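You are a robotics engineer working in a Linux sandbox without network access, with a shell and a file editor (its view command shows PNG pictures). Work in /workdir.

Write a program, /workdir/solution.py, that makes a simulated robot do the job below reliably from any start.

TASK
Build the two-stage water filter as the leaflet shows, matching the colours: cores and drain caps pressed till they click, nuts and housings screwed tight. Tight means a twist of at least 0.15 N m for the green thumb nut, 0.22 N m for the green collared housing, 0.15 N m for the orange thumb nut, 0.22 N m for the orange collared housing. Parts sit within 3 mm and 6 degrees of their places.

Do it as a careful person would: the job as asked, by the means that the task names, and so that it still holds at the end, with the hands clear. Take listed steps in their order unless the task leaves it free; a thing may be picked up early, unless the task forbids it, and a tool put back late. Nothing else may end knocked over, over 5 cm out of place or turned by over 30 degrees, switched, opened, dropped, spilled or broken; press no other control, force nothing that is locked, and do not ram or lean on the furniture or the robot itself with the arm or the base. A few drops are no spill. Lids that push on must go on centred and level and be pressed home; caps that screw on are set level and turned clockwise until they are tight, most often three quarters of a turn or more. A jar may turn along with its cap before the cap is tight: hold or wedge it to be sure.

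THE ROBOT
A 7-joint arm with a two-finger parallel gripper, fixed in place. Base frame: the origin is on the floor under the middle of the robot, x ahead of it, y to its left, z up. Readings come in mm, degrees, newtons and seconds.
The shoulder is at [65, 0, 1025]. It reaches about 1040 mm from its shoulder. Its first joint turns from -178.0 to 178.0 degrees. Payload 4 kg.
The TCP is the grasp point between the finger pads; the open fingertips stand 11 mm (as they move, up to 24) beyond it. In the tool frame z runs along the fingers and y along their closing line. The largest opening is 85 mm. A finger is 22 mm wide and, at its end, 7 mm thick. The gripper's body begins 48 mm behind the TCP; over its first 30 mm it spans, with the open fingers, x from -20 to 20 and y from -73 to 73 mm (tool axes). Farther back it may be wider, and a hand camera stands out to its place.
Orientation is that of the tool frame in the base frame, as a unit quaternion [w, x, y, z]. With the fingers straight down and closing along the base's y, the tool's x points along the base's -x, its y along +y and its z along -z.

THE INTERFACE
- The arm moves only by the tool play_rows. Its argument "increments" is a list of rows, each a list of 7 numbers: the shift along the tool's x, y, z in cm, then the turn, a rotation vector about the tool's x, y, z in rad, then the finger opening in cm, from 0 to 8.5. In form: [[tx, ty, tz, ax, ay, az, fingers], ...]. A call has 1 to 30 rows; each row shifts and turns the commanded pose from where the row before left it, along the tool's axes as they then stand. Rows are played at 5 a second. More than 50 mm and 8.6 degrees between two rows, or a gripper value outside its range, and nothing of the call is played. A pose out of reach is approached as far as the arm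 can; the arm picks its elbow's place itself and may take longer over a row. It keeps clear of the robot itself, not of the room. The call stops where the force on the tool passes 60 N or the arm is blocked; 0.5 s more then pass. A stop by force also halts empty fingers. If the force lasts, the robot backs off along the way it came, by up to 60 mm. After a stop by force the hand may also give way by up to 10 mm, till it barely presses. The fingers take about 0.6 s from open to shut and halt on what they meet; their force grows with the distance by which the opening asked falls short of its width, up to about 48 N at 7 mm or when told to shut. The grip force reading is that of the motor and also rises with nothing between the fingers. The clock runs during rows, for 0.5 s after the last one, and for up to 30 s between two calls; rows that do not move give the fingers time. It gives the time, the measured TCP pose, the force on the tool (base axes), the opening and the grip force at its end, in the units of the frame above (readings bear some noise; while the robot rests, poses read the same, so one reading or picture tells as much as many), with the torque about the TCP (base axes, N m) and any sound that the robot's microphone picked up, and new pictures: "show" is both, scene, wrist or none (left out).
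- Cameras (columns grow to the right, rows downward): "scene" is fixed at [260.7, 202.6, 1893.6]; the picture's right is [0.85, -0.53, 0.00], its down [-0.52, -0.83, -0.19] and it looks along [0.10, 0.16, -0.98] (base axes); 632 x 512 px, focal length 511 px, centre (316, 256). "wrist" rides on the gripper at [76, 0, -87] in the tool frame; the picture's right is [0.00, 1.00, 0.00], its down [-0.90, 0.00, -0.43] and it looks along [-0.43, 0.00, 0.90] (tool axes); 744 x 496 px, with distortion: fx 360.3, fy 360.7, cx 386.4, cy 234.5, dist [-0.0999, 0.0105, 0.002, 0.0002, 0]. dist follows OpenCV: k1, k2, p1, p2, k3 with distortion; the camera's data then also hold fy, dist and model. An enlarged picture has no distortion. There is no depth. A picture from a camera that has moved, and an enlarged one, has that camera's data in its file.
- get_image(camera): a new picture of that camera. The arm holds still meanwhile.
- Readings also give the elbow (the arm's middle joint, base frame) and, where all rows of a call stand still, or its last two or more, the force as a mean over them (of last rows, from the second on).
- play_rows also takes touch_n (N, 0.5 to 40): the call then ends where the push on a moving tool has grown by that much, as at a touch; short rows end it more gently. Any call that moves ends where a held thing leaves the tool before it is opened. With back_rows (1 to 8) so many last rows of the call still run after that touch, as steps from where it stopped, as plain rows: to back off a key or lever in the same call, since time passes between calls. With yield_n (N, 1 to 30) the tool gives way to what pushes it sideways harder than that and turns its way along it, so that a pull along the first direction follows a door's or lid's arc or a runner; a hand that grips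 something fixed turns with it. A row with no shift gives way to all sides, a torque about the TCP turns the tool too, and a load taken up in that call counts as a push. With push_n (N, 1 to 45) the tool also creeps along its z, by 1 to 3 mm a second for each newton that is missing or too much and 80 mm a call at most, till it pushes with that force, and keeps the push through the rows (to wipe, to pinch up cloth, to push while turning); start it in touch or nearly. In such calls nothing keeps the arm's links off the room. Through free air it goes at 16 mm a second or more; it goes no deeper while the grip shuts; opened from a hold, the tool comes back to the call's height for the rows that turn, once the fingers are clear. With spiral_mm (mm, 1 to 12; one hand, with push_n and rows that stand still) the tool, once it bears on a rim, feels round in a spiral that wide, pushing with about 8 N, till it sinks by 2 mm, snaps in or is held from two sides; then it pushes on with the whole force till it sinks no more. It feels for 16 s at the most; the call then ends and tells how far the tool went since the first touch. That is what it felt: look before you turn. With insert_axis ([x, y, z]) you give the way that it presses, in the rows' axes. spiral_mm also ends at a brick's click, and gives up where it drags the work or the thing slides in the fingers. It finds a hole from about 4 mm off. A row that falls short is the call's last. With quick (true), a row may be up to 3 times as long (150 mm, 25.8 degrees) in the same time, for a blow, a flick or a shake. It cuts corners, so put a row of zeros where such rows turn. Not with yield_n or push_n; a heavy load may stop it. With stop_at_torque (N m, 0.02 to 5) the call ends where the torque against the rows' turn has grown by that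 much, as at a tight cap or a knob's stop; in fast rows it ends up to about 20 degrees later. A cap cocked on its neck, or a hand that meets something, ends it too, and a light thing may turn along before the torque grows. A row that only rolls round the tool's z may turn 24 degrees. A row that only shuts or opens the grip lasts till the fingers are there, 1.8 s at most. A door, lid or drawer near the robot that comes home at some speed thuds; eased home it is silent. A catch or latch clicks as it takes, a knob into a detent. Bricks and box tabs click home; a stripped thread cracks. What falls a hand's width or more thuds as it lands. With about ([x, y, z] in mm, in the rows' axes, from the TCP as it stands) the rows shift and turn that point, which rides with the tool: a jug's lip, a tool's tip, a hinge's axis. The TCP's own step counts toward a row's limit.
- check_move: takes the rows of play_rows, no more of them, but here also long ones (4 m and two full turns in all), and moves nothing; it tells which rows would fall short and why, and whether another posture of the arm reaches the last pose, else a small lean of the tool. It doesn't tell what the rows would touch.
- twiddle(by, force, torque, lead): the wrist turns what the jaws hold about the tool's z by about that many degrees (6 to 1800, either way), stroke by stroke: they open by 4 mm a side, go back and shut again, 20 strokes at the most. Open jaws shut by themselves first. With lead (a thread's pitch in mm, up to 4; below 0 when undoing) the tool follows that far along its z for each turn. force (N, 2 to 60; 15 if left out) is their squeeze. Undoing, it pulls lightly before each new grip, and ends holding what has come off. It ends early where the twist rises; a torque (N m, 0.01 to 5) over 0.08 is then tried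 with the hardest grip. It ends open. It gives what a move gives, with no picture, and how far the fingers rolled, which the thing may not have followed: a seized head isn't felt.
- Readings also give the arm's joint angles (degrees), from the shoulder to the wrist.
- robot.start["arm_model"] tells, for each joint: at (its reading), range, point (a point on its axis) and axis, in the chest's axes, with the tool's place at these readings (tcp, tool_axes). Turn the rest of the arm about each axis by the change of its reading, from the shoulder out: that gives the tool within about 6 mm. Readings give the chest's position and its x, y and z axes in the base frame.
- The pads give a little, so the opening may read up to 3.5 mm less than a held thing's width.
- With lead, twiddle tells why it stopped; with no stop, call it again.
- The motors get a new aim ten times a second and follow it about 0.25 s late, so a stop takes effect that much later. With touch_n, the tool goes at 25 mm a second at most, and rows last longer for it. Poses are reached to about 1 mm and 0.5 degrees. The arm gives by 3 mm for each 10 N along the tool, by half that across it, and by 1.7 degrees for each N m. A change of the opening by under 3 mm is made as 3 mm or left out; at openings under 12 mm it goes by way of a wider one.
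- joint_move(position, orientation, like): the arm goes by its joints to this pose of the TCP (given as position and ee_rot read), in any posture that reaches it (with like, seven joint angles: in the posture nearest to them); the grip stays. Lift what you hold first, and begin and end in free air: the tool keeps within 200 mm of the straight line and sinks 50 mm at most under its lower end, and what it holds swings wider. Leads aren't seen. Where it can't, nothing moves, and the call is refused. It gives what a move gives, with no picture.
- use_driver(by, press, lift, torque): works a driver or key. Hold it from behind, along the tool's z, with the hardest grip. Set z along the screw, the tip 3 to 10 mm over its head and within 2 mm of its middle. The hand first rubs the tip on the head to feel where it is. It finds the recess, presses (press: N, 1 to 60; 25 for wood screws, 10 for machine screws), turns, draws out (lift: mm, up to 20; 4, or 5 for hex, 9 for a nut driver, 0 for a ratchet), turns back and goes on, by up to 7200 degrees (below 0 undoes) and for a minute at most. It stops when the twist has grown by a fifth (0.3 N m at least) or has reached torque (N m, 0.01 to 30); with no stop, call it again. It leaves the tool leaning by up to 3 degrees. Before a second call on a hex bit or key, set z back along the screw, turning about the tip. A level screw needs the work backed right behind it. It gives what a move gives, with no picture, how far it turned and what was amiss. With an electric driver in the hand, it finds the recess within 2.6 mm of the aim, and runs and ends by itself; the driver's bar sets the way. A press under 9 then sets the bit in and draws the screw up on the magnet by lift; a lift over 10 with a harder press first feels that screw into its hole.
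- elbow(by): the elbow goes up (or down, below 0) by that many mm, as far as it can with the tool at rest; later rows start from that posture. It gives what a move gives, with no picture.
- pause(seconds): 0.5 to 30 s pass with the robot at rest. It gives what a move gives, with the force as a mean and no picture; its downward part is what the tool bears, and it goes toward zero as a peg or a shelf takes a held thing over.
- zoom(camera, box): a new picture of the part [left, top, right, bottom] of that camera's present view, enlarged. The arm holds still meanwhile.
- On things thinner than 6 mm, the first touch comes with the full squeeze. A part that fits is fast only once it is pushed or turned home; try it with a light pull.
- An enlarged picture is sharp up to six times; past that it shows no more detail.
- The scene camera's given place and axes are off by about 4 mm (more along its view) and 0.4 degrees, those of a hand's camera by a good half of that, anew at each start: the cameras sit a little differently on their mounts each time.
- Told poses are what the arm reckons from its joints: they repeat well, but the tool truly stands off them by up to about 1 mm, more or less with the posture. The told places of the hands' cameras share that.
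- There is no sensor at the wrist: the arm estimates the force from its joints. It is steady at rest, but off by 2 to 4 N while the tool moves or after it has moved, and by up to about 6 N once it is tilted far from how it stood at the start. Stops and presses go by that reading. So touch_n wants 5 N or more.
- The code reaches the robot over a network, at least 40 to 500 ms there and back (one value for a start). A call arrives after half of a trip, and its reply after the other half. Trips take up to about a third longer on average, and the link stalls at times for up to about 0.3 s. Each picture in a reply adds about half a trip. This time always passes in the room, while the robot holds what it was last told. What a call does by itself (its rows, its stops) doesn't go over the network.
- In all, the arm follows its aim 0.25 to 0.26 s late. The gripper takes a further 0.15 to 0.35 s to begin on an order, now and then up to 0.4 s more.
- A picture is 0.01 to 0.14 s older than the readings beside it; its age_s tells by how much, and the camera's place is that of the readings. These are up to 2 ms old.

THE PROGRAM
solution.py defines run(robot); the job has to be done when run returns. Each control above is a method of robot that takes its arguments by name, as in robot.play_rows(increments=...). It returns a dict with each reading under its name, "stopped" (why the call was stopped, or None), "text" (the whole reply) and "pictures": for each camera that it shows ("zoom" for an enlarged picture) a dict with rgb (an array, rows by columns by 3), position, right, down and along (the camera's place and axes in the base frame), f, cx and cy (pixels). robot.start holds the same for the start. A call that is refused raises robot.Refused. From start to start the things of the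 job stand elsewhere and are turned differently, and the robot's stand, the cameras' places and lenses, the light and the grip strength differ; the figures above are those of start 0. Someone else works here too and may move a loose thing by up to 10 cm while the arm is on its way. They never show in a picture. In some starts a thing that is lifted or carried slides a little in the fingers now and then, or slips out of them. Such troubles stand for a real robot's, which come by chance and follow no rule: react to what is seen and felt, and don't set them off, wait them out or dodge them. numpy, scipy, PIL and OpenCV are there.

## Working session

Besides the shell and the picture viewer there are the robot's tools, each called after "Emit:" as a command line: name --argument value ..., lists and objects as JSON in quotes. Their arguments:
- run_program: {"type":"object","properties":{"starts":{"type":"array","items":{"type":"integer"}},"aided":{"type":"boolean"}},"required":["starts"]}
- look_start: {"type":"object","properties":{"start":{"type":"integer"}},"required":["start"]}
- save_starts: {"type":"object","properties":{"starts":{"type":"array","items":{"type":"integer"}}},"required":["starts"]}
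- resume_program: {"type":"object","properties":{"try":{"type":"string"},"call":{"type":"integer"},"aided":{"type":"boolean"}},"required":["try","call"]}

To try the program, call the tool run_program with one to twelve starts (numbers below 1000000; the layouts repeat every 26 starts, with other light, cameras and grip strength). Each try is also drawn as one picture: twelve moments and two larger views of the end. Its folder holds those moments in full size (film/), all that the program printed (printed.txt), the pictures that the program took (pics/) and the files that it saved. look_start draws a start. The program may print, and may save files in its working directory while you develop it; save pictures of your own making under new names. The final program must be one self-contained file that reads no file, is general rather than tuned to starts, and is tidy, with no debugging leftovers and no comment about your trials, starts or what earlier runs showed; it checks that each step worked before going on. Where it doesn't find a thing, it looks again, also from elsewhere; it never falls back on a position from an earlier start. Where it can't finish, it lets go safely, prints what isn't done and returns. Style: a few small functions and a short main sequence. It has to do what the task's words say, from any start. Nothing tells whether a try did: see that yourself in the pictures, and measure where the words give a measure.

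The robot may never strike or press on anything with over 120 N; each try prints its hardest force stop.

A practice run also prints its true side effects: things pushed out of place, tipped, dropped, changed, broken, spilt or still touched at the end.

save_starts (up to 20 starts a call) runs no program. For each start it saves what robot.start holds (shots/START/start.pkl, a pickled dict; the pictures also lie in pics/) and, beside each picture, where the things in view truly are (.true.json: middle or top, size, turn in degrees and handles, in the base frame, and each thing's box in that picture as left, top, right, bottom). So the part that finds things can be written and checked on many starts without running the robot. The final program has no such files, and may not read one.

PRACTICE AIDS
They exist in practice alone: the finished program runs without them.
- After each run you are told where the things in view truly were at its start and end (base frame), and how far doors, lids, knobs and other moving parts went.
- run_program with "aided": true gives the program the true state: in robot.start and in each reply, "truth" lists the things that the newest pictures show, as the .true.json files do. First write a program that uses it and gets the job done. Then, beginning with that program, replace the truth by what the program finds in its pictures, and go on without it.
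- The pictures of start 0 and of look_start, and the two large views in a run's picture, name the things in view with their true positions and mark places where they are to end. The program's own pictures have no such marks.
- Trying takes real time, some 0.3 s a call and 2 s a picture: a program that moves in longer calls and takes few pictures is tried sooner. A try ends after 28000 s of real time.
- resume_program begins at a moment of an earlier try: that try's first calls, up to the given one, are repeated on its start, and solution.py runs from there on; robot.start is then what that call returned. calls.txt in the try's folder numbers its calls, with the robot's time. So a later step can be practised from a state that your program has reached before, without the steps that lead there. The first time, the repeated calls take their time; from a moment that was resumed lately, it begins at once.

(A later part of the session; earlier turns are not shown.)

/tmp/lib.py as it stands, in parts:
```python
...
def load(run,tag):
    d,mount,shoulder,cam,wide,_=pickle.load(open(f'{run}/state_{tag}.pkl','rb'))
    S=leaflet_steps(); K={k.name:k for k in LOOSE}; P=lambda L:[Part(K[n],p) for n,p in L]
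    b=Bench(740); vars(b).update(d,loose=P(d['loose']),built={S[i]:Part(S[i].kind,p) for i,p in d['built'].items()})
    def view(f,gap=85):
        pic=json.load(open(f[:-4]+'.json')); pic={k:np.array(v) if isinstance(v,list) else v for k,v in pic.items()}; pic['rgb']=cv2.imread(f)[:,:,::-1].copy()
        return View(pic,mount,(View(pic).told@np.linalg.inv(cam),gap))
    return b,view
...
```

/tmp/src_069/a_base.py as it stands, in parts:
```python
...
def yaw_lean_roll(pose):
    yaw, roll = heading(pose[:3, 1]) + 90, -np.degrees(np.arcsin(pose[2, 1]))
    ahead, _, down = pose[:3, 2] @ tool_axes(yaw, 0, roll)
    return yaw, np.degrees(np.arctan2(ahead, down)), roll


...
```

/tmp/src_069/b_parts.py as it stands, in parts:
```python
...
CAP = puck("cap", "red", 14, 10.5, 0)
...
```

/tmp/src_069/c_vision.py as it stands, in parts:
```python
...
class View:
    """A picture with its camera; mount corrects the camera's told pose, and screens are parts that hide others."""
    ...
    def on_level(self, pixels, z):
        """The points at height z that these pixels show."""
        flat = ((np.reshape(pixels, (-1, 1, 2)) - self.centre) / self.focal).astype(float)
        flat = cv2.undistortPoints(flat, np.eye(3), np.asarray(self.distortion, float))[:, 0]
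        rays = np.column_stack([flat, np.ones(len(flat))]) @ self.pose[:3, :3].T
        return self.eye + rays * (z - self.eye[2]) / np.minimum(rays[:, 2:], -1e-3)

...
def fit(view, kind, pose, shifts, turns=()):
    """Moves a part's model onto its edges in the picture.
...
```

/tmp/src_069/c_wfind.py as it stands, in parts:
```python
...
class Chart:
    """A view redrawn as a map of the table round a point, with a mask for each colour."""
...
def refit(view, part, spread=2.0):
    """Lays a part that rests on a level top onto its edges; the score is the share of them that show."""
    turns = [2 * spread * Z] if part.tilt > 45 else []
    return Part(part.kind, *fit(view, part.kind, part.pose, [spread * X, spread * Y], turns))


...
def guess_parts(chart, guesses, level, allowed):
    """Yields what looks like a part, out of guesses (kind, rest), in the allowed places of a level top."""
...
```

View /tmp/m.png

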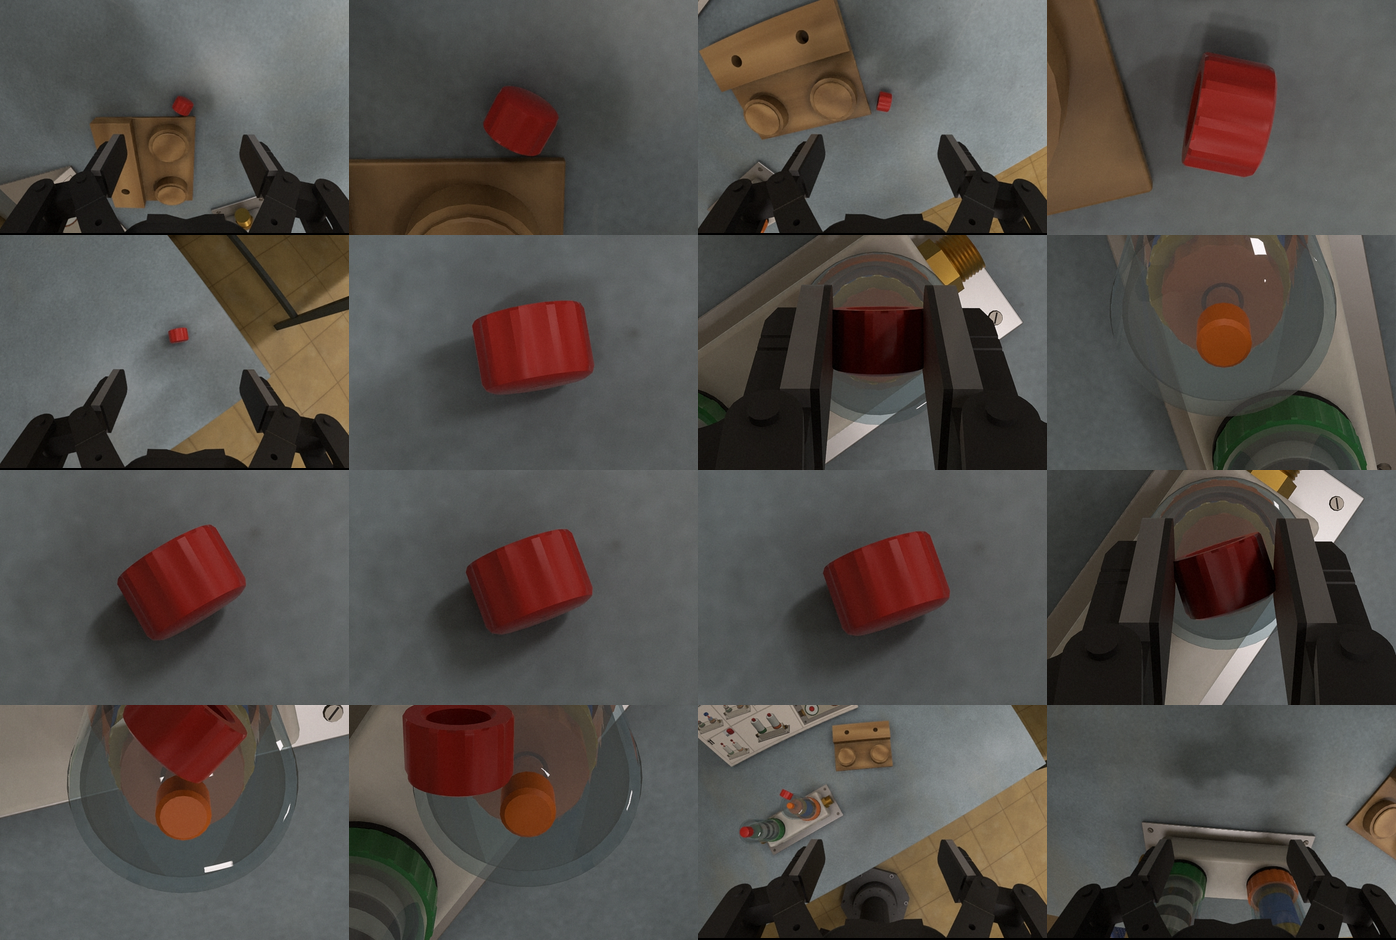

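```bash
cd /workdir && cat > /tmp/r194.py <<'E'
exec(open('/tmp/lib.py').read())
run='runs/069_start194'
def pic(f):
    p=json.load(open(f[:-4]+'.json')); p={k:np.array(v) if isinstance(v,list) else v for k,v in p.items()}; p['rgb']=cv2.imread(f)[:,:,::-1].copy(); return p
st=sorted(glob.glob('runs/068_start*/state_00.pkl'))[0]
cam=pickle.load(open(st,'rb'))[3]
def view(n,gap=85):
    f=glob.glob(f'{run}/pics/{n}_*.png')[0]; p=pic(f); return View(p,np.eye(4),(View(p).told@np.linalg.inv(cam),gap))
if __name__=='__main__':
  for w,z in ((624,625),(651,652),(663,664),(687,688),(717,718),(732,733),(746,747)):
    v=view(w); print(w,'tool ylr',np.array(yaw_lean_roll(v.hand[0])))
    for rest in CAP.rests:
        c=Chart(v,v.on_level(v.centre,745)[0])
        for g in guess_parts(c,[(CAP,rest)],740,lambda p:np.ones(len(p),bool)):
            p=refit(v,g); axis=p.pose[:3,2]
            pose,s=fit(view(z),CAP,p.pose,[2*X,2*Y,.4*Z],[3*Z,np.cross(axis,Z)] if p.tilt>45 else [])
            print('   rest',rest,'mask %.2f edges %.2f'%(g.score,p.score),p.middle,'zoom %.2f'%s,'axis',pose[:3,2])
  for n in (697,755): print(n,np.array(yaw_lean_roll(view(n).hand[0])))
E
python3 /tmp/r194.py
```

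```text
624 tool ylr [20.1  0.5  0.4]
   rest (0, 0) mask 0.96 edges 1.00 [569.2 104.2 747. ] zoom 1.00 axis [0. 0. 1.]
   rest (90, 10.0) mask 0.88 edges 0.88 [570.7 105.1 750. ] zoom 0.62 axis [ 0.9  0.5 -0. ]
651 tool ylr [-70.  -0.  -0.]
   rest (0, 0) mask 0.85 edges 0.91 [719.1 118.4 747. ] zoom 0.58 axis [0. 0. 1.]
   rest (90, 10.0) mask 0.93 edges 0.92 [718.9 119.4 750. ] zoom 0.94 axis [0.1 1.  0. ]
663 tool ylr [ 6. -0. -0.]
   rest (0, 0) mask 0.79 edges 0.59 [721.5 115.5 747. ] zoom 0.50 axis [0. 0. 1.]
   rest (90, 10.0) mask 0.89 edges 1.00 [720.4 118.6 750. ] zoom 0.92 axis [ 0.1  1.  -0. ]
687 tool ylr [10.1 30.   0.1]
   rest (0, 0) mask 0.76 edges 0.90 [ 889.7 -218.4  747. ] zoom 0.63 axis [0. 0. 1.]
   rest (90, 10.0) mask 0.91 edges 0.99 [ 891.3 -218.   750. ] zoom 0.94 axis [0.9 0.4 0. ]
717 tool ylr [-19.8  30.    0.2]
   rest (0, 0) mask 0.76 edges 0.66 [ 891.1 -218.9  747. ] zoom 0.75 axis [0. 0. 1.]
   rest (90, 10.0) mask 0.91 edges 0.98 [ 891.9 -219.5  750. ] zoom 0.93 axis [1.  0.2 0. ]
732 tool ylr [-9.8 30.1 -0.1]
   rest (0, 0) mask 0.75 edges 0.86 [ 891.1 -218.3  747. ] zoom 0.79 axis [0. 0. 1.]
   rest (90, 10.0) mask 0.91 edges 0.99 [ 892.6 -218.5  750. ] zoom 0.94 axis [1.  0.2 0. ]
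746 tool ylr [-9.8 29.9  0.3]
   rest (0, 0) mask 0.75 edges 0.88 [ 894.5 -216.8  747. ] zoom 0.82 axis [0. 0. 1.]
   rest (90, 10.0) mask 0.90 edges 1.00 [ 892.7 -217.2  750. ] zoom 0.92 axis [1.  0.2 0. ]
697 [10.  29.8 -0.1]
755 [-9.8 29.6  0.2]
```

```bash
cd /workdir; cmp solution.py /tmp/solution_069.py && echo same; grep -c "development hooks\|STATE\|pickle\|truth" solution.py; wc -l solution.py; diff -rq src /tmp/src_069; ls runs | tail -15
```

```text
same
0
1824 solution.py
068_start193
068_start199
068_start216
069_start194
069_start196
069_start198
069_start202
069_start204
069_start205
069_start207
069_start208
069_start211
069_start213
069_start218
069_start219
```

```bash
cd /workdir; cat src/h_handle.py
```

```text
# ---------------------------------------------------------------- taking and placing

FELT_SQUEEZE = 5.5


def viewpoint(arm, bench, grasp):
    """A pose near a grasp from which the hand camera looks steeply down on its part."""
    yaw, lean, roll = yaw_lean_roll(grasp.pose)
    for distance, view_lean in itertools.product((90, 130, 190), (np.clip(lean, 0, 40), lean / 2, lean)):
        axes = tool_axes(yaw, view_lean, roll)
        for away in (-axes[:, 2], Z):
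            pose = pose_of(grasp.part.middle + (distance + grasp.part.kind.length / 3) * away, axes)
            if room_for_hand(arm, bench, replace(grasp, pose=pose, opening=85), None) > 8:
                return pose
    return shifted(grasp.pose, 2 * HOVER * Z)


def sight(arm, bench, part):
    """Looks at a part from close by and brings its pose up to date. Gives None if it is no longer there."""
    bench.observe(Chart(arm.look(), np.array([*part.middle[:2], bench.table + 5])))
    near = [other for other in bench.known(part.kind) if np.linalg.norm(other.middle - part.middle) < 30]
    if not near:
        return None
    part = near[0]
    axis = part.pose[:3, 2]
    seen = arm.measure(part, [2 * X, 2 * Y, 0.4 * Z], [3 * Z, np.cross(axis, Z)] if part.tilt > 45 else [])
    foot = np.array([[*seen.middle[:2], hull_points(seen.kind, seen.pose)[:, 2].min() + 3.5]])
    if seen.score < 0.7 or distances(foot, bench.fixed_blocks())[0] < 0:
        seen = locate_stray(arm, bench, part, carried(arm.pose, arm.camera_in_tool[:3, 3])) or seen
    if seen.score < 0.6:
        bench.loose.remove(part)
        return None
    part.pose = seen.pose
    return part


def plan_grasp(arm, bench, part, step):
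    """A grasp that serves at the step's place too; failing that, and with less merit, one that only lifts the part."""
    grasp = best_grasp(arm, bench, part, step)
    if step and grasp.merit < 1.5:
        grasp = best_grasp(arm, bench, part)
        grasp.merit = min(grasp.merit, grasp.merit / 4)
    return grasp


def approach(arm, bench, kind, step=None, near=None):
    """Hovers over a part of a kind: one near a place or on a stage, else the easiest. Gives it and its grasp."""
    for _ in range(6):
        if len(bench.known(kind)) < bench.needs(kind):
            search(arm, bench, kind)
        wanted = bench.bosses.values() if near is None else [near]
        alike = [part for part in bench.known(kind)
                 if any(np.linalg.norm((part.middle - place)[:2]) < 50 for place in wanted)] or bench.known(kind)
        options = [(part, plan_grasp(arm, bench, part, step)) for part in alike]
        part, grasp = max(options, key=lambda option: option[1].merit)
        if grasp.part is None:
            raise Trouble(f"the {kind.name} is out of reach")
        arm.travel(viewpoint(arm, bench, grasp), bench, opening=85)
        part = sight(arm, bench, part)
        if part:
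            return part, plan_grasp(arm, bench, part, step)
    raise Trouble(f"the {kind.name} is not where it was seen")


def come_down(arm, bench, grasp):
    """Brings the open fingers round a part."""
    if grasp.merit < -1:
        raise Trouble("the fingers have no room")
    above = shifted(grasp.pose, 45 * Z)
    if angle_apart(arm.aim, above) > 15 or np.linalg.norm((arm.aim - above)[:2, 3]) > 12:
        arm.travel(above, bench, opening=grasp.opening)
    arm.settle(above, within=1.0, opening=grasp.opening)
    if arm.feel(grasp.pose, force=8) and arm.pose[2, 3] > grasp.pose[2, 3] + 2:
        raise Trouble(f"the fingers met something at the {grasp.part.kind.name}")


def lift(arm, bench, part, grasp):
    """Lifts what the fingers have shut on. Gives the grasp as it has turned out."""
    load = replace(grasp, pose=arm.pose, width=arm.gap)
    if arm.feel(shifted(arm.aim, 25 * Z), force=20):
        raise Trouble(f"the {part.kind.name} does not come free")
    bench.loose.remove(part)
    arm.load = load
    if not arm.holds:
        raise Trouble(f"the {part.kind.name} slipped from the fingers")
    return load


def take(arm, bench, part, grasp):
    come_down(arm, bench, grasp)
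    if part.kind is FELT:
        arm.grip_softly(grasp.width - FELT_SQUEEZE)
    else:
        arm.grip(0)
    if abs(arm.gap - grasp.width + 1.5) > 5 or arm.squeeze < 1.5:
        raise Trouble(f"the fingers missed the {part.kind.name}")
    return lift(arm, bench, part, grasp)


def release(arm, opening):
    arm.load = None
    arm.grip(opening)
    arm.withdraw(HOVER)


def lower_onto_table(arm, bench, placing):
    arm.travel(shifted(placing.pose, 2 * placing.part.kind.radius * Z), bench, placing.held)
    if not any(arm.feel(shifted(placing.pose, -depth * Z), force=6, step=step) for depth, step in ((2, 3), (18, 1))):
        raise Trouble(f"no table can be felt under the {placing.part.kind.name}")


def set_down(arm, bench, placing):
    lower_onto_table(arm, bench, placing)
    bench.loose.append(placing.part)
    release(arm, placing.opening)


def make_room(arm, bench, part):
    """Lays aside the neighbour that most hinders the fingers at a part, if there is one."""
    def merit_without(other):
        rest = copy.copy(bench)
        rest.loose = [one for one in bench.loose if one is not other]
        return best_grasp(arm, rest, part).merit

    neighbours = [other for other in bench.loose if other is not part and other.kind is not SEAL
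                  and np.linalg.norm(other.middle - part.middle) < 110 and best_grasp(arm, bench, other).merit > 0]
    other = max(neighbours, key=merit_without, default=None)
    if other is None or merit_without(other) < merit_without(None) + 1:
        return False
    grasp = take(arm, bench, *approach(arm, bench, other.kind, near=other.middle))
    set_down(arm, bench, better_place(arm, bench, grasp))
    return True


def fetch(arm, bench, step):
    """Takes a part so that it can be brought to its place; one that lies awkwardly is first laid better."""
    for _ in range(5):
        part, grasp = approach(arm, bench, step.kind, step)
        if grasp.merit < 0.15 and make_room(arm, bench, part):
            continue
        grasp = take(arm, bench, part, grasp)
        if best_placing(arm, bench, grasp, bench.goal(step), step.stage).merit > 0.5:
            return grasp
        set_down(arm, bench, better_place(arm, bench, grasp, step))
    raise Trouble(f"the {step.kind.name} cannot be held as its place needs")


def in_hand(arm, grasp):
    """The grasp as it is now. The part is taken to have slid only as far as the picture clearly shows."""
    x, y, z = arm.pose[:3, :3].T
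    kind, pose = grasp.part.kind, arm.pose @ grasp.held.pose
    if kind is FELT:
        pose[:3, :3] -= (1 - arm.gap / (2 * kind.radius)) * np.outer(y, y) @ pose[:3, :3]
    view = arm.look_at(hull_points(kind, pose, 12))
    fits = [fit(view, kind, pose, [across * x, 0.5 * y, along * z], [swing * y, 0.7 * np.cross(y, pose[:3, 2])])
            for across, along, swing in ((1.5, 0.15, 1), (2, 1.5, 3), (6, 4.5, 9))]
    pose, share = next(one for one in fits if one[1] > max(share for _, share in fits) - 0.1)
    if share < 0.7 or not arm.holds:
        raise Trouble(f"the {kind.name} cannot be made out in the fingers")
    pose[:3, :3] = Rotation.from_matrix(pose[:3, :3]).as_matrix()
    return replace(grasp, part=Part(kind, pose), pose=arm.pose)


def aligned(grasp, goal):
    """The tool pose that brings a held part to a goal with the least turning."""
    axis, origin = grasp.part.pose[:3, 2], grasp.part.pose[:3, 3]
    turned = swung(grasp.pose, turn(np.cross(axis, goal[:3, 2]), angle_between(axis, goal[:3, 2])), origin)
    return shifted(turned, goal[:3, 3] - origin)


def deliver(arm, bench, grasp, step):
    """Lowers a held part onto its stage, feeling for the way in where it catches on a rim. Gives whether it fits.

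    A disc that has passed the shoulder of its core slides on by itself.
    """
    goal = bench.goal(step, step.loose)
    headroom = bench.top_of(step.stage) - goal[2, 3]
    for _ in range(3):
        placing = best_placing(arm, bench, grasp, goal, step.stage)
        if placing.merit < 0:
            raise Trouble(f"the hand has no room to place the {step.kind.name}")
        arm.travel(shifted(placing.pose, (headroom + 20) * Z), bench, grasp.held)
        grasp = in_hand(arm, grasp)
        if grasp.part.tilt < 8:
            break
    pose = aligned(grasp, goal)
    arm.settle(shifted(pose, (headroom + 5) * Z), within=0.4)
    arm.feel(shifted(pose, -2.5 * Z))
    leeway = max(3, headroom - 21) if step.kind.form == "disc" else 3
    for _ in range(3):
        off = arm.pose[:3, 3] - pose[:3, 3]
        if arm.holds and off[2] > leeway and np.hypot(*off[:2]) < 7:
            arm.press(10, spiral_mm=4, insert_axis=(-arm.pose[2, :3]).tolist())
    return arm.pose[2, 3] < pose[2, 3] + leeway


def quarter_turn(part, yaw, before, after):
    """A grasp and a placing that tip a part over on the spot; its middle is so high over the table before and after."""
    width, axes = 2 * part.kind.radius, tool_axes(yaw, 45)
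    tips = part.middle - (before - 9) * Z + (after - 9) * turn(Z, yaw)[:, 0]
    grasp = Grasp(part, pose_of(tips - finger_reach(width) * axes[:, 2], axes), width, width + 14, merit=0)
    pose = shifted(swung(grasp.pose, turn(axes[:, 1], -90), part.middle), (after - before) * Z)
    return grasp, replace(grasp, part=Part(part.kind, pose @ grasp.held.pose), pose=pose)


def turn_over(arm, bench, held):
    """Lays a held nut or cap on free table and turns it over there, by way of its rim."""
    kind = held.part.kind
    arm.rise(HOVER)
    set_down(arm, bench, better_place(arm, bench, held))
    upright, _ = approach(arm, bench, kind, near=bench.loose[-1].middle)
    heights = (kind.length / 2, kind.radius)
    yaw = max(range(0, 360, 10), key=lambda yaw: min(room_for_hand(arm, bench, grasp, upright)
                                                     for grasp in quarter_turn(upright, yaw, *heights)))
    part = upright
    for before, after in (heights, heights[::-1]):
        grasp, placing = quarter_turn(part, yaw, before, after)
        take(arm, bench, part, grasp)
        set_down(arm, bench, placing)
        part = placing.part
    part.pose = upright.pose


def place_part(arm, bench, step):
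    """A cap fits only one way up, so one that does not fit is turned over for the next attempt."""
    grasp = fetch(arm, bench, step)
    arm.clicked = False
    if not deliver(arm, bench, grasp, step):
        if arm.holds and step.kind is CAP:
            turn_over(arm, bench, grasp)
        raise Trouble(f"the {step.kind.name} does not go into its place")
    bench.built[step] = Part(step.kind, bench.goal(step, step.loose))
    release(arm, grasp.opening)


def free_hand(arm, bench):
    """Puts back what the fingers still hold, or else opens them, and rises."""
    arm.grip(arm.opening)
    if arm.holds:
        with contextlib.suppress(Trouble):
            arm.rise(HOVER)
            set_down(arm, bench, arm.load)
    release(arm, max(arm.opening, arm.gap + 10))
    arm.unwind(bench.table)
```

```bash
cd /workdir; cat src/f_survey.py; cat src/d_sbench.py
```

```text
# ---------------------------------------------------------------- looking round

USUAL_TABLE_HEIGHT = 740
OUTLOOKS = [(470, 0), (470, -24), (470, 24), (470, 48), (350, 30), (350, 0), (350, -30), (470, -48),
            (600, -35), (600, -12), (600, 12), (600, 35), (400, 65), (400, -65)]


def outlook(arm, table, towards, radius, swing):
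    """A pose from which the hand camera looks straight down on a good part of the table."""
    azimuth = heading(towards - arm.shoulder) + swing
    return pose_of([*(arm.shoulder + radius * turn(Z, azimuth)[:, 0])[:2], table + 350], tool_axes(azimuth, 28))


def chart_below(arm, table):
    view = arm.look()
    return Chart(view, view.on_level(view.centre, table + 5)[0])


def find_manifold(arm, bench):
    scene = View(arm.robot.start["pictures"]["scene"])
    towards = scene.on_level(scene.centre, bench.table)[0]
    arm.move(shifted(arm.aim, Z * max(0, bench.table + 350 - arm.aim[2, 3])), opening=85, rest=1)
    for place in OUTLOOKS:
        arm.repose(outlook(arm, bench.table, towards, *place))
        if bench.find_bosses(chart_below(arm, bench.table)):
            return
    raise Trouble("the manifold is not in sight")


def sight_bosses(arm, bench):
    """Sees the bosses from several sides. A sight is a stage, the camera's told pose and the boss in its frame."""
    sights = []
    for yaw, height, aside in ((0, 260, 0), (100, 170, 45), (100, 70, -25), (0, 70, 0),
                               (-100, 70, -25), (-100, 170, 45), (0, 150, -80), (0, 150, 80)):
        axes = tool_axes(heading(bench.middle - arm.shoulder) + yaw)
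        arm.travel(pose_of(bench.middle + height * Z + aside * axes[:, 1 if yaw == 0 else 0], axes), bench)
        poses = {stage: pose_of(top - BOSS[stage].length * Z) for stage, top in bench.bosses.items()}
        view = arm.look_at(np.concatenate([hull_points(BOSS[stage], poses[stage], 10) for stage in STAGES]))
        for stage in STAGES:
            pose, share = fit(view, BOSS[stage], poses[stage], [4 * X, 4 * Y, 4 * Z])
            if share > 0.7:
                sights.append((stage, view.told, carried(np.linalg.inv(view.told) @ pose, BOSS[stage].length * Z)))
    if len(sights) < 10:
        raise Trouble("the bosses cannot be measured")
    return sights


def touch_boss(arm, bench):
    """The height of the bosses' tops, by touch."""
    over = pose_of(bench.bosses["green"] + finger_reach(15) * Z, tool_axes(heading(bench.middle - arm.shoulder)))
    arm.travel(shifted(over, 25 * Z), bench, opening=15)
    if not arm.feel(shifted(over, -20 * Z), step=2):
        raise Trouble("the boss cannot be felt")
    top = arm.pose[2, 3] - finger_reach(arm.gap)
    arm.rise(40)
    return top


def calibrate(arm, bench):
    """Finds how the hand camera sits on its mount, and with that where the bosses truly are."""
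    sights, top = sight_bosses(arm, bench), touch_boss(arm, bench)

    def unpack(x):
        return (pose_of(x[:3], Rotation.from_rotvec(np.radians(x[3:6])).as_matrix()),
                {stage: np.array([*place, top]) for stage, place in zip(STAGES, x[6:10].reshape(2, 2))}, x[10])

    def misses(x):
        mount, bosses, scale = unpack(x)
        errors = [(carried(np.linalg.inv(told @ mount), bosses[stage]) - scale * seen, unit(seen))
                  for stage, told, seen in sights]
        mostly_across = [error - 0.88 * ray * (error @ ray) for error, ray in errors]
        return np.concatenate([0.06 * x[:3], 0.5 * x[3:6], *mostly_across])

    guess = [0] * 6 + [value for stage in STAGES for value in bench.bosses[stage][:2]] + [1]
    arm.mount, bench.bosses, _ = unpack(optimize.least_squares(misses, guess, loss="soft_l1", f_scale=0.5).x)
    bench.table = top - bench.BOSS_HEIGHT


def survey(arm, bench):
    """Looks over the table from one place after another until the leaflet, the stand and all parts are found."""
    charts = []
    for place in OUTLOOKS:
        arm.travel(outlook(arm, bench.table, bench.middle, *place), bench, opening=85)
        charts.append(chart_below(arm, bench.table))
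        if bench.leaflet or len(charts) >= 3 and bench.find_leaflet(charts):
            while charts:
                bench.observe(charts.pop(0))
            if bench.stand and all(len(bench.known(kind)) >= bench.needs(kind) for kind in LOOSE):
                return
    if not bench.leaflet:
        raise Trouble("the leaflet is not in sight")


def locate_stray(arm, bench, guess, eye):
    """Fits a part in any position and at any height, where it was guessed as seen from the eye."""
    kind, ray = guess.kind, (eye - guess.middle) / (eye - guess.middle)[2]
    middles = [guess.middle + ray * height for height in range(0, bench.BOSS_HEIGHT, 8)]
    view = arm.look_at(np.concatenate([hull_points(kind, shifted(guess.pose, middle - guess.middle), 10)
                                       for middle in middles]))
    tilts = (guess.tilt - 15, guess.tilt + 15) if kind.length > 2 * kind.radius else (0, 25, 55, 85)
    part = locate(view, kind, [pose for middle in middles for pose in
                               (shifted(guess.pose, middle - guess.middle), *aslant(kind, middle, *tilts))])
    clear = part.score > 0.8 and (part.tilt > 45 or has_colour(view, part))
    return part if clear and not any(map(part.overlaps, bench.built.values())) else None


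def search(arm, bench, kind):
    """Looks for missing parts of a kind: over the table, from the nearest places first, then at doubtful spots."""
    here, suspects = arm.pose[:3, 3], []
    poses = [outlook(arm, bench.table, bench.middle, *place) for place in OUTLOOKS]
    for pose in sorted(poses, key=lambda pose: np.linalg.norm(pose[:3, 3] + 60 * unit(pose[:3, 3] * [1, 1, 0]) - here)):
        arm.travel(pose, bench, opening=85)
        chart = chart_below(arm, bench.table)
        bench.observe(chart, [kind])
        if len(bench.known(kind)) >= bench.needs(kind):
            return
        suspects += [(guess, chart.view.eye) for guess in bench.suspects(chart, kind)]
    for guess, eye in sorted(suspects, key=lambda suspect: -suspect[0].score)[:8]:
        over = pose_of(guess.middle + 140 * Z, tool_axes(heading(guess.middle - arm.shoulder)))
        if in_reach(arm.shoulder, over):
            arm.travel(over, bench)
            part = locate_stray(arm, bench, guess, eye)
            if part and not any(map(part.overlaps, bench.loose)):
                bench.loose.append(part)
                return
    raise Trouble(f"the missing {kind.name} is nowhere to be seen")
# ---------------------------------------------------------------- the bench

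class Bench:
    """What is known of the table and of everything on it."""
    BOSS_HEIGHT, BOSS_SPACING = 60, 106
    PEG_HEIGHT, PEG_SPACING, STEP_HEIGHT = 18, 92, 21

    def __init__(self, table):
        self.table = table
        self.bosses = {}
        self.leaflet, self.stand, self.pegs = [], [], []
        self.loose, self.built = [], {}
        self.sightings, self.ground = [], []

    @property
    def middle(self):
        return sum(self.bosses.values()) / 2

    def goal(self, step, above=0.0):
        return pose_of(self.bosses[step.stage] + (step.height + above) * Z)

    def needs(self, kind):
        return sum(step.kind is kind and step not in self.built for step in leaflet_steps())

    def known(self, kind):
        return [part for part in self.loose if part.kind is kind]

    def parts_on(self, stage):
        return [part for step, part in self.built.items() if step.stage == stage]

    def screens(self, step):
        """What stands on a stage besides the step's own part."""
        boss = Part(BOSS[step.stage], pose_of(self.bosses[step.stage] - BOSS[step.stage].length * Z))
        return [boss] + [part for other, part in self.built.items() if other.stage == step.stage and other != step]

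    def top_of(self, stage):
        return max([self.bosses[stage][2]] + [part.pose[2, 3] + part.kind.length for part in self.parts_on(stage)])

    def fixed_blocks(self, without=None):
        """The manifold, the leaflet, the stand and what is built, but for one stage."""
        along = heading(self.bosses["orange"] - self.bosses["green"])
        blocks = [block(self.middle, along, length, width, self.table + height)
                  for length, width, height in ((115, 50, 5), (87, 33, 44), (112, 15, 40))]
        for stage in set(STAGES) - {without}:
            blocks.append(block(self.bosses[stage], 0, 23, 23, self.bosses[stage][2], 23))
            blocks += [b for part in self.parts_on(stage) for b in part_blocks(part.kind, part.pose)]
        return blocks + self.leaflet + self.stand

    def loose_blocks(self, without=None):
        return [b for part in self.loose if part is not without for b in part_blocks(part.kind, part.pose)]

    def blocks(self, without=None):
        """All obstacles but one loose part or one stage."""
        return self.fixed_blocks(without) + self.loose_blocks(without)

    def free_spots(self, shoulder):
        """The roomiest places within easy reach, among the things that were seen on the table."""
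        grid = self.middle * [1, 1, 0] + [[*at, self.table] for at in itertools.product(range(-330, 331, 22), repeat=2)]
        walls = ConvexHull(np.array([*self.ground, *(self.middle + 50 * circle(4))])[:, :2]).equations
        inside = (grid[:, :2] @ walls[:, :2].T + walls[:, 2]).max(axis=1) < -10
        stretch = np.abs(np.linalg.norm((grid - shoulder)[:, :2], axis=1) - 500)
        worth = np.minimum(distances(grid, self.blocks()), 110) - 0.1 * stretch - 1000 * ~inside
        spots = []
        for spot in grid[np.argsort(-worth)[:np.sum(worth > 30)]]:
            if all(np.linalg.norm(spot - other) > 60 for other in spots):
                spots.append(spot)
        return spots[:6]

    def in_sight(self, points, eye):
        """Which points no fixed thing hides from the eye."""
        return distances(sight_lines(points, eye, np.geomspace(7, 240, 20)), self.fixed_blocks()).min(axis=1) > 0

    def find_bosses(self, chart):
        found = find_parts(chart, [(kind, kind.rests[0]) for kind in BOSS.values()], self.table)
        for green, orange in itertools.product(*([part for part in found if part.kind is BOSS[s]] for s in STAGES)):
            if abs(np.linalg.norm(green.middle - orange.middle) - self.BOSS_SPACING) < 8:
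                self.bosses = {part.kind.colour: carried(part.pose, Z * part.kind.length) for part in (green, orange)}
        return bool(self.bosses)

    def find_leaflet(self, charts):
        """The leaflet's foot is the straight near edge of the large patch of paper behind the manifold."""
        back = np.cross(Z, unit(self.bosses["orange"] - self.bosses["green"]))
        back *= np.sign(back @ self.middle)
        axes, paper = np.column_stack([np.cross(back, Z), back]), []
        for chart in charts:
            mask = cv2.morphologyEx((chart.masks["paper"] > 0.5).astype(np.uint8), cv2.MORPH_OPEN, chart.square(3))
            _, labels, boxes, centres = cv2.connectedComponentsWithStats(mask)
            large = (boxes[:, 4] * chart.cell ** 2 > 6000) & ((chart.points(centres) - self.middle) @ back > 110)
            paper.append((chart.points(np.argwhere(large[labels] & (labels > 0))[:, ::-1]) - self.middle) @ axes)
        paper = np.concatenate(paper)
        strips = np.rint(paper[:, 0] / 10)
        edge = np.array([[10 * strip, paper[strips == strip, 1].min()] for strip in np.unique(strips)])
        lines = [np.polyfit(*edge[[i, j]].T, 1) for i, j in itertools.combinations(range(len(edge)), 2) if j - i > 3]
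        fits = [np.abs(np.polyval(line, edge[:, 0]) - edge[:, 1]) < 3 for line in lines if abs(line[0]) < 0.5]
        if not fits:
            return False
        on_line = max(fits, key=sum)
        line, across = np.polyfit(*edge[on_line].T, 1), edge[on_line, 0]
        first, last = (self.middle + axes @ [u, np.polyval(line, u)] for u in (across[0], across[-1]))
        back, steps = np.cross(Z, unit(last - first)), (0, 10, 20, 35, 50, 70, 100, 130, 200)
        self.leaflet = [block((first + last) / 2 + back * (near + 100), heading(last - first),
                              np.linalg.norm(last - first) / 2 + 8, 100, self.table + 1.5 * min(far, 175))
                        for near, far in zip(steps, steps[1:])]
        return True

    def find_stand(self, chart, seals):
        """The stand is known by the two seals on its pegs; most of its wood lies behind them."""
        for first, second in itertools.combinations([seal.pose[:3, 3] for seal in seals], 2):
            if abs(np.linalg.norm(second - first) - self.PEG_SPACING) < 6:
                middle, along = (first + second) / 2, heading(second - first)
                back = max((turn(Z, along + side)[:, 0] for side in (-90, 90)), key=lambda back: sample(
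                    chart.masks["wood"], chart.cells(middle + back * np.arange(45, 90, 3)[:, None])).mean())
                self.pegs = self.pegs or [first.copy(), second.copy()]
                self.stand = [block(middle + back * 27, along, 81, 66, self.table + 6),
                              block(middle + back * 67, along, 81, 26, self.table + 25),
                              *(block(peg, 0, 25, 25, self.table + self.STEP_HEIGHT, 25) for peg in (first, second))]

    def observe(self, chart, odd=()):
        """Brings the loose parts up to date. Kinds in odd are sought in unusual positions too."""
        def in_sight(points):
            return self.in_sight(points, chart.view.eye)

        def off_stages(points):
            return np.min([np.linalg.norm((points - top)[:, :2], axis=1) for top in self.bosses.values()], axis=0) > 50

        seals = find_parts(chart, [(SEAL, SEAL.rests[0])], self.table + self.PEG_HEIGHT, off_stages)
        self.find_stand(chart, seals)
        gone = [part for part in self.loose if self.is_gone(chart, part)]
        odd = {*odd, *(part.kind for part in self.loose if abs(part.tilt - part.kind.rests[0][0]) > 30)}
        found = seals + find_parts(chart, [(kind, kind.rests[0]) for kind in LOOSE], self.table, in_sight)
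        found += find_parts(chart, [(kind, rest) for kind in odd for rest in kind.rests[1:]], self.table, in_sight)
        self.loose = found + [old for old in self.loose if old not in gone and not any(map(old.overlaps, found))]
        self.note_ground([part.middle for part in found], chart.view.eye)
        return found

    def note_ground(self, places, eye):
        """A place is on the table if a part was seen there from two sides; what lies on the floor seems to shift."""
        elsewhere = [place for place, other in self.sightings if np.linalg.norm(other - eye) > 50]
        self.ground += [place for place in places if any(np.linalg.norm(place - other) < 8 for other in elsewhere)]
        self.sightings += [(place, eye) for place in places]

    def suspects(self, chart, kind):
        """What is left on an observed chart that may be a part lying aslant or on top of something."""
        def off_leaflet(points):
            return distances(points, self.leaflet) > 0

        known = [part.middle for part in self.loose + list(self.built.values()) if part.kind.colour == kind.colour]
        known += [top for stage, top in self.bosses.items() if stage == kind.colour]
        leaning = [(tilt, kind.radius * np.sin(np.radians(tilt))) for tilt in (20, 40, 60) if kind is SEAL]
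        guesses = guess_parts(chart, [(kind, rest) for rest in (*kind.rests, *leaning)], self.table, off_leaflet)
        return [guess for guess in guesses if all(
            np.linalg.norm(chart.cells(guess.middle) - chart.cells(point)) * chart.cell > 22 for point in known)]

    def is_gone(self, chart, part):
        """Whether a part's place is in plain view and bare of its colour."""
        if not (chart.view.shows(hull_points(part.kind, part.pose), 50).all()
                and self.in_sight(part.middle[None], chart.view.eye)[0]):
            return False
        cover = chart.cover(part.kind, part.pose) > 0
        return cover.any() and chart.masks[part.kind.mask][cover].mean() < 0.35
```

```bash
cd /workdir; cat src/c_wfind.py; cat /tmp/r194.py; cat /tmp/lib.py
```

```text
# ---------------------------------------------------------------- finding parts

class Chart:
    """A view redrawn as a map of the table round a point, with a mask for each colour."""
    CELLS = 800

    def __init__(self, view, focus):
        self.view, self.level = view, focus[2]
        self.cell = 2.4 * np.linalg.norm(focus - view.eye) / self.CELLS
        self.corner = focus[:2] - self.cell * self.CELLS / 2
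        grid = self.points(np.dstack(np.meshgrid(np.arange(self.CELLS), np.arange(self.CELLS))))
        self.framed = view.frames(grid)
        rgb = sample(view.rgb, view.project(grid)).astype(np.float32)
        layers = _, saturation, value = hsv_layers(rgb)
        self.masks = {colour: hue_mask(layers, colour) * self.framed for colour in HUES}
        red, _, blue = cv2.split(np.log(cv2.GaussianBlur(rgb, (0, 0), 1.2) + 4))
        pale = self.framed & (saturation < 0.3) & (value > 50)
        warmth = red - blue - (np.percentile((red - blue)[pale], 20) if pale.any() else 0)
        lighter, darker, dark_lines = (cv2.morphologyEx(np.log(value + 4), way, self.square(side)) for way, side in (
            (cv2.MORPH_TOPHAT, 44), (cv2.MORPH_BLACKHAT, 44), (cv2.MORPH_BLACKHAT, 13)))
        plain = ramp(warmth, 0.05, 0.06) * ramp(-saturation, -0.42, 0.1) * self.framed
        self.masks["white"] = plain * ramp(lighter, 0.2, 0.12)
        self.masks["black"] = plain * ramp(darker, 0.38, 0.2)
        dull = ramp(warmth, 0, 0.06) * (saturation < 0.65) * self.framed
        self.masks["thin black"] = dull * ramp(dark_lines, 0.25, 0.2)
        self.masks["paper"] = pale * ramp(warmth, 0.12, 0.04) * (value > np.median(value[self.framed]))
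        self.masks["wood"] = self.framed * ramp(warmth, 0.5, 0.1)

    def wipe(self, part):
        for name in {part.kind.mask, part.kind.colour}:
            self.masks[name] *= 1 - self.cover(part.kind, part.pose, 7)

    def square(self, side):
        return np.ones((int(side / self.cell) | 1,) * 2, np.uint8)

    def points(self, cells):
        flat = self.corner + np.asarray(cells) * self.cell
        return np.concatenate([flat, np.full_like(flat[..., :1], self.level)], axis=-1)

    def cells(self, points):
        """Where points show on the map."""
        eye = self.view.eye
        flat = eye[:2] + (points[..., :2] - eye[:2]) * (eye[2] - self.level) / np.maximum(eye[2] - points[..., 2:], 1)
        return (flat - self.corner) / self.cell

    def behind(self, cell, z):
        """The point at height z that shows in a cell."""
        eye = self.view.eye
        return eye + (self.points(cell) - eye) * (eye[2] - z) / (eye[2] - self.level)

    def silhouette(self, kind, pose):
        """The coloured area of a part as a small image, and the cell of that image's corner."""
        spokes = circle(20)
        cells = self.cells(hull_points(kind, pose, 5))
        corner = np.floor(cells.min(axis=0)).astype(int)
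        image = np.zeros(np.ceil(cells.max(axis=0) - corner).astype(int)[::-1] + 1, np.uint8)

        def area(radius, *heights):
            outline = self.cells(carried(pose, np.concatenate([spokes * radius + Z * h for h in heights]))) - corner
            return cv2.fillConvexPoly(0 * image, cv2.convexHull((outline * 16).astype(np.int32)), 1, shift=4) > 0

        eye = carried(np.linalg.inv(pose), self.view.eye)[2]
        for body in sorted(kind.solids + kind.glass, key=lambda body: -max(body[0] - eye, eye - body[1])):
            low, high, radius = body
            image[area(radius - self.cell / 2, low, high)] = body not in kind.glass
            if kind.bore and low == 0:
                image[area(kind.bore, low) & area(kind.bore, high)] = 0
        return image, corner

    def cover(self, kind, pose, widened=0):
        """Which cells a part colours."""
        image, corner = self.silhouette(kind, pose)
        return window(cv2.dilate(image, self.square(widened)), -corner, self.framed.shape)


def window(image, corner, shape):
    return cv2.warpAffine(image, np.array([[1.0, 0, -corner[0]], [0, 1, -corner[1]]]), tuple(map(int, shape[::-1])))


def best_match(chart, mask, box, kind, pose):
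    """Slides a part's silhouette over a box of the mask: how well it fits where it fits best, and the pose there."""
    image, corner = chart.silhouette(kind, pose)
    halo = cv2.dilate(image, chart.square(9)) - image
    weights = (image / image.sum() - halo / halo.sum()).astype(np.float32)
    first = box[:2] - np.rint(ndimage.center_of_mass(image)[::-1]).astype(int)
    scores = cv2.matchTemplate(window(mask, first, box[:1:-1] + image.shape), weights, cv2.TM_CCORR)
    _, score, _, place = cv2.minMaxLoc(scores)
    origin = chart.behind(chart.cells(pose[:3, 3]) + first + place - corner, pose[2, 3])
    return score, image.sum(), pose_of(origin, pose[:3, :3])


def refit(view, part, spread=2.0):
    """Lays a part that rests on a level top onto its edges; the score is the share of them that show."""
    turns = [2 * spread * Z] if part.tilt > 45 else []
    return Part(part.kind, *fit(view, part.kind, part.pose, [spread * X, spread * Y], turns))


def explain_patch(chart, mask, patch, box, guesses, level):
    """Yields the parts whose silhouettes, one after the other, fit a patch of a mask best."""
    centre = box[:2] + box[2:] / 2
    while patch.sum() * chart.cell ** 2 > 180:
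        options = [(kind, centred(kind, chart.behind(centre, level + rest[1]), level, rest, towards))
                   for kind, rest in guesses for towards in (range(0, 360, 10) if rest[0] else [0])]
        for keep in (10, 1):
            matches = [(*best_match(chart, mask, box, kind, pose), kind) for kind, pose in options]
            matches.sort(key=lambda match: -match[0] * min(1, match[1] / patch.sum()) ** 0.2)
            options = [(kind, pose) for _, _, pose, kind in matches[:keep]]
        score, _, pose, kind = matches[0]
        if score < 0.52:
            return
        mask, patch = (image * (1 - chart.cover(kind, pose, 7)) for image in (mask, patch))
        yield Part(kind, pose, score)


def right_way_round(chart, part):
    """Only its nipple tells on which side of its collar a housing's glass lies, if the collar is seen edge on."""
    if not part.kind.glass or angle_between(chart.view.eye - part.middle, part.pose[:3, 2]) > 112:
        return True
    nipple = carried(part.pose, (part.kind.length - 3) * Z) + np.concatenate([2 * circle(6), 6 * circle(10)])
    return sample(chart.masks[part.kind.colour], chart.cells(nipple)).max() > 0.4


def guess_parts(chart, guesses, level, allowed):
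    """Yields what looks like a part, out of guesses (kind, rest), in the allowed places of a level top."""
    for name in dict.fromkeys(kind.mask for kind, _ in guesses):
        mask, alike = chart.masks[name], [guess for guess in guesses if guess[0].mask == name]
        patches = cv2.dilate((mask > 0.5).astype(np.uint8), chart.square(5))
        _, labels, boxes, _ = cv2.connectedComponentsWithStats(patches)
        for label, (*box, area) in enumerate(boxes):
            if not label or area * chart.cell ** 2 < 250 or max(box[2:]) * chart.cell > 400:
                continue
            patch = mask * (labels == label)
            if allowed(chart.points(np.argwhere(patch > 0.5)[::12, ::-1])).sum() * 12 * chart.cell ** 2 < 150:
                continue
            for guess in explain_patch(chart, mask, patch, np.array(box), alike, level):
                shown = chart.view.shows(hull_points(guess.kind, guess.pose)).mean()
                if shown > 0.9 and allowed(guess.middle[None])[0]:
                    yield guess


def find_parts(chart, guesses, level, allowed=lambda points: np.ones(len(points), bool)):
    """The guessed parts whose edges the picture bears out. They are wiped off the chart."""
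    found = []
    for guess in guess_parts(chart, guesses, level, allowed):
        part = refit(chart.view, guess)
        if part.score > 0.75 and part.score + guess.score > 1.54 and right_way_round(chart, part) \
                and not any(map(part.overlaps, found)):
            found.append(part)
            chart.wipe(part)
    return found
exec(open('/tmp/lib.py').read())
run='runs/069_start194'
def pic(f):
    p=json.load(open(f[:-4]+'.json')); p={k:np.array(v) if isinstance(v,list) else v for k,v in p.items()}; p['rgb']=cv2.imread(f)[:,:,::-1].copy(); return p
st=sorted(glob.glob('runs/068_start*/state_00.pkl'))[0]
cam=pickle.load(open(st,'rb'))[3]
def view(n,gap=85):
    f=glob.glob(f'{run}/pics/{n}_*.png')[0]; p=pic(f); return View(p,np.eye(4),(View(p).told@np.linalg.inv(cam),gap))
if __name__=='__main__':
  for w,z in ((624,625),(651,652),(663,664),(687,688),(717,718),(732,733),(746,747)):
    v=view(w); print(w,'tool ylr',np.array(yaw_lean_roll(v.hand[0])))
    for rest in CAP.rests:
        c=Chart(v,v.on_level(v.centre,745)[0])
        for g in guess_parts(c,[(CAP,rest)],740,lambda p:np.ones(len(p),bool)):
            p=refit(v,g); axis=p.pose[:3,2]
            pose,s=fit(view(z),CAP,p.pose,[2*X,2*Y,.4*Z],[3*Z,np.cross(axis,Z)] if p.tilt>45 else [])
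            print('   rest',rest,'mask %.2f edges %.2f'%(g.score,p.score),p.middle,'zoom %.2f'%s,'axis',pose[:3,2])
  for n in (697,755): print(n,np.array(yaw_lean_roll(view(n).hand[0])))
import glob,pickle,time,sys
for f in sorted(glob.glob('/workdir/src/*.py')): exec(open(f).read())
np.set_printoptions(suppress=True,linewidth=220,precision=1)
import json
def load(run,tag):
    d,mount,shoulder,cam,wide,_=pickle.load(open(f'{run}/state_{tag}.pkl','rb'))
    S=leaflet_steps(); K={k.name:k for k in LOOSE}; P=lambda L:[Part(K[n],p) for n,p in L]
    b=Bench(740); vars(b).update(d,loose=P(d['loose']),built={S[i]:Part(S[i].kind,p) for i,p in d['built'].items()})
    def view(f,gap=85):
        pic=json.load(open(f[:-4]+'.json')); pic={k:np.array(v) if isinstance(v,list) else v for k,v in pic.items()}; pic['rgb']=cv2.imread(f)[:,:,::-1].copy()
        return View(pic,mount,(View(pic).told@np.linalg.inv(cam),gap))
    return b,view
import re
def fits(run):
    """(number, kind, position, context, gap, file) for the fits after the survey"""
    L=open(run+'/log.txt').read().split('\n'); out=[]; ctx=''; gap=85; K={k.name:k for k in LOOSE}
    for l in L:
        m=re.search(r' gap ([\d.]+)',l)
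        if m: gap=float(m[1])
        if l.startswith(' > '): ctx=l.split()[1]
        if l.startswith(' < deliver') or l.startswith(' < in_hand'): ctx='after'
        m=re.match(r'\s+fit (\d+) (\w+ \w+) \[([^\]]*)\].*share ([\d.]+)',l)
        if m and m[2] in K: out.append([int(m[1]),K[m[2]],np.array(m[3].split(),float),ctx,gap,float(m[4])])
    Fs=sorted(glob.glob(run+'/pics/*zoom.png'),key=lambda f:int(f.split('/')[-1].split('_')[0]))
    return [o+[f] for o,f in zip(out[::-1],Fs[::-1])][::-1]
def checks(run):
    """the zoom pictures of sits calls: (fit number, step index, ctx, gap, result, file)"""
    L=open(run+'/log.txt').read().split('\n'); out=[]; ctx=''; gap=85; k=-1; rep=0; step=-1
    Fs=sorted(glob.glob(run+'/pics/*zoom.png'),key=lambda f:int(f.split('/')[-1].split('_')[0]))
    for i,l in enumerate(L):
        m=re.search(r' gap ([\d.]+)',l)
        if m: gap=float(m[1])
        if l.startswith('## step'): step=int(l.split()[2])
        if l.startswith(' > '): ctx=l.split()[1]; rep=0
        m=re.match(r'\s+fit (\d+) (\w+ \w+) ',l)
        if m:
            if m[2]=='orange boss' or (ctx=='in_hand' and rep in(1,2)): pass
            else: k+=1
            rep+=1
            if L[i+1].startswith('   sits'): out.append((int(m[1]),step,ctx,gap,'True' in L[i+1],Fs[k]))
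    assert k==len(Fs)-1,(run,k,len(Fs))
    return out
import os
def zooms(run):
    """log line index -> zoom file, matching each logged fit/loc group to the zoom call just before it"""
    calls=[l.split() for l in open(run+'/calls.txt')]
    zc=[int(c[0]) for c in calls if c[-1]=='zoom']
    Fs=sorted(glob.glob(run+'/pics/*zoom.png'),key=lambda f:int(os.path.basename(f).split('_')[0]))
    assert len(zc)==len(Fs),(run,len(zc),len(Fs))
    return dict(zip(zc,Fs))
```

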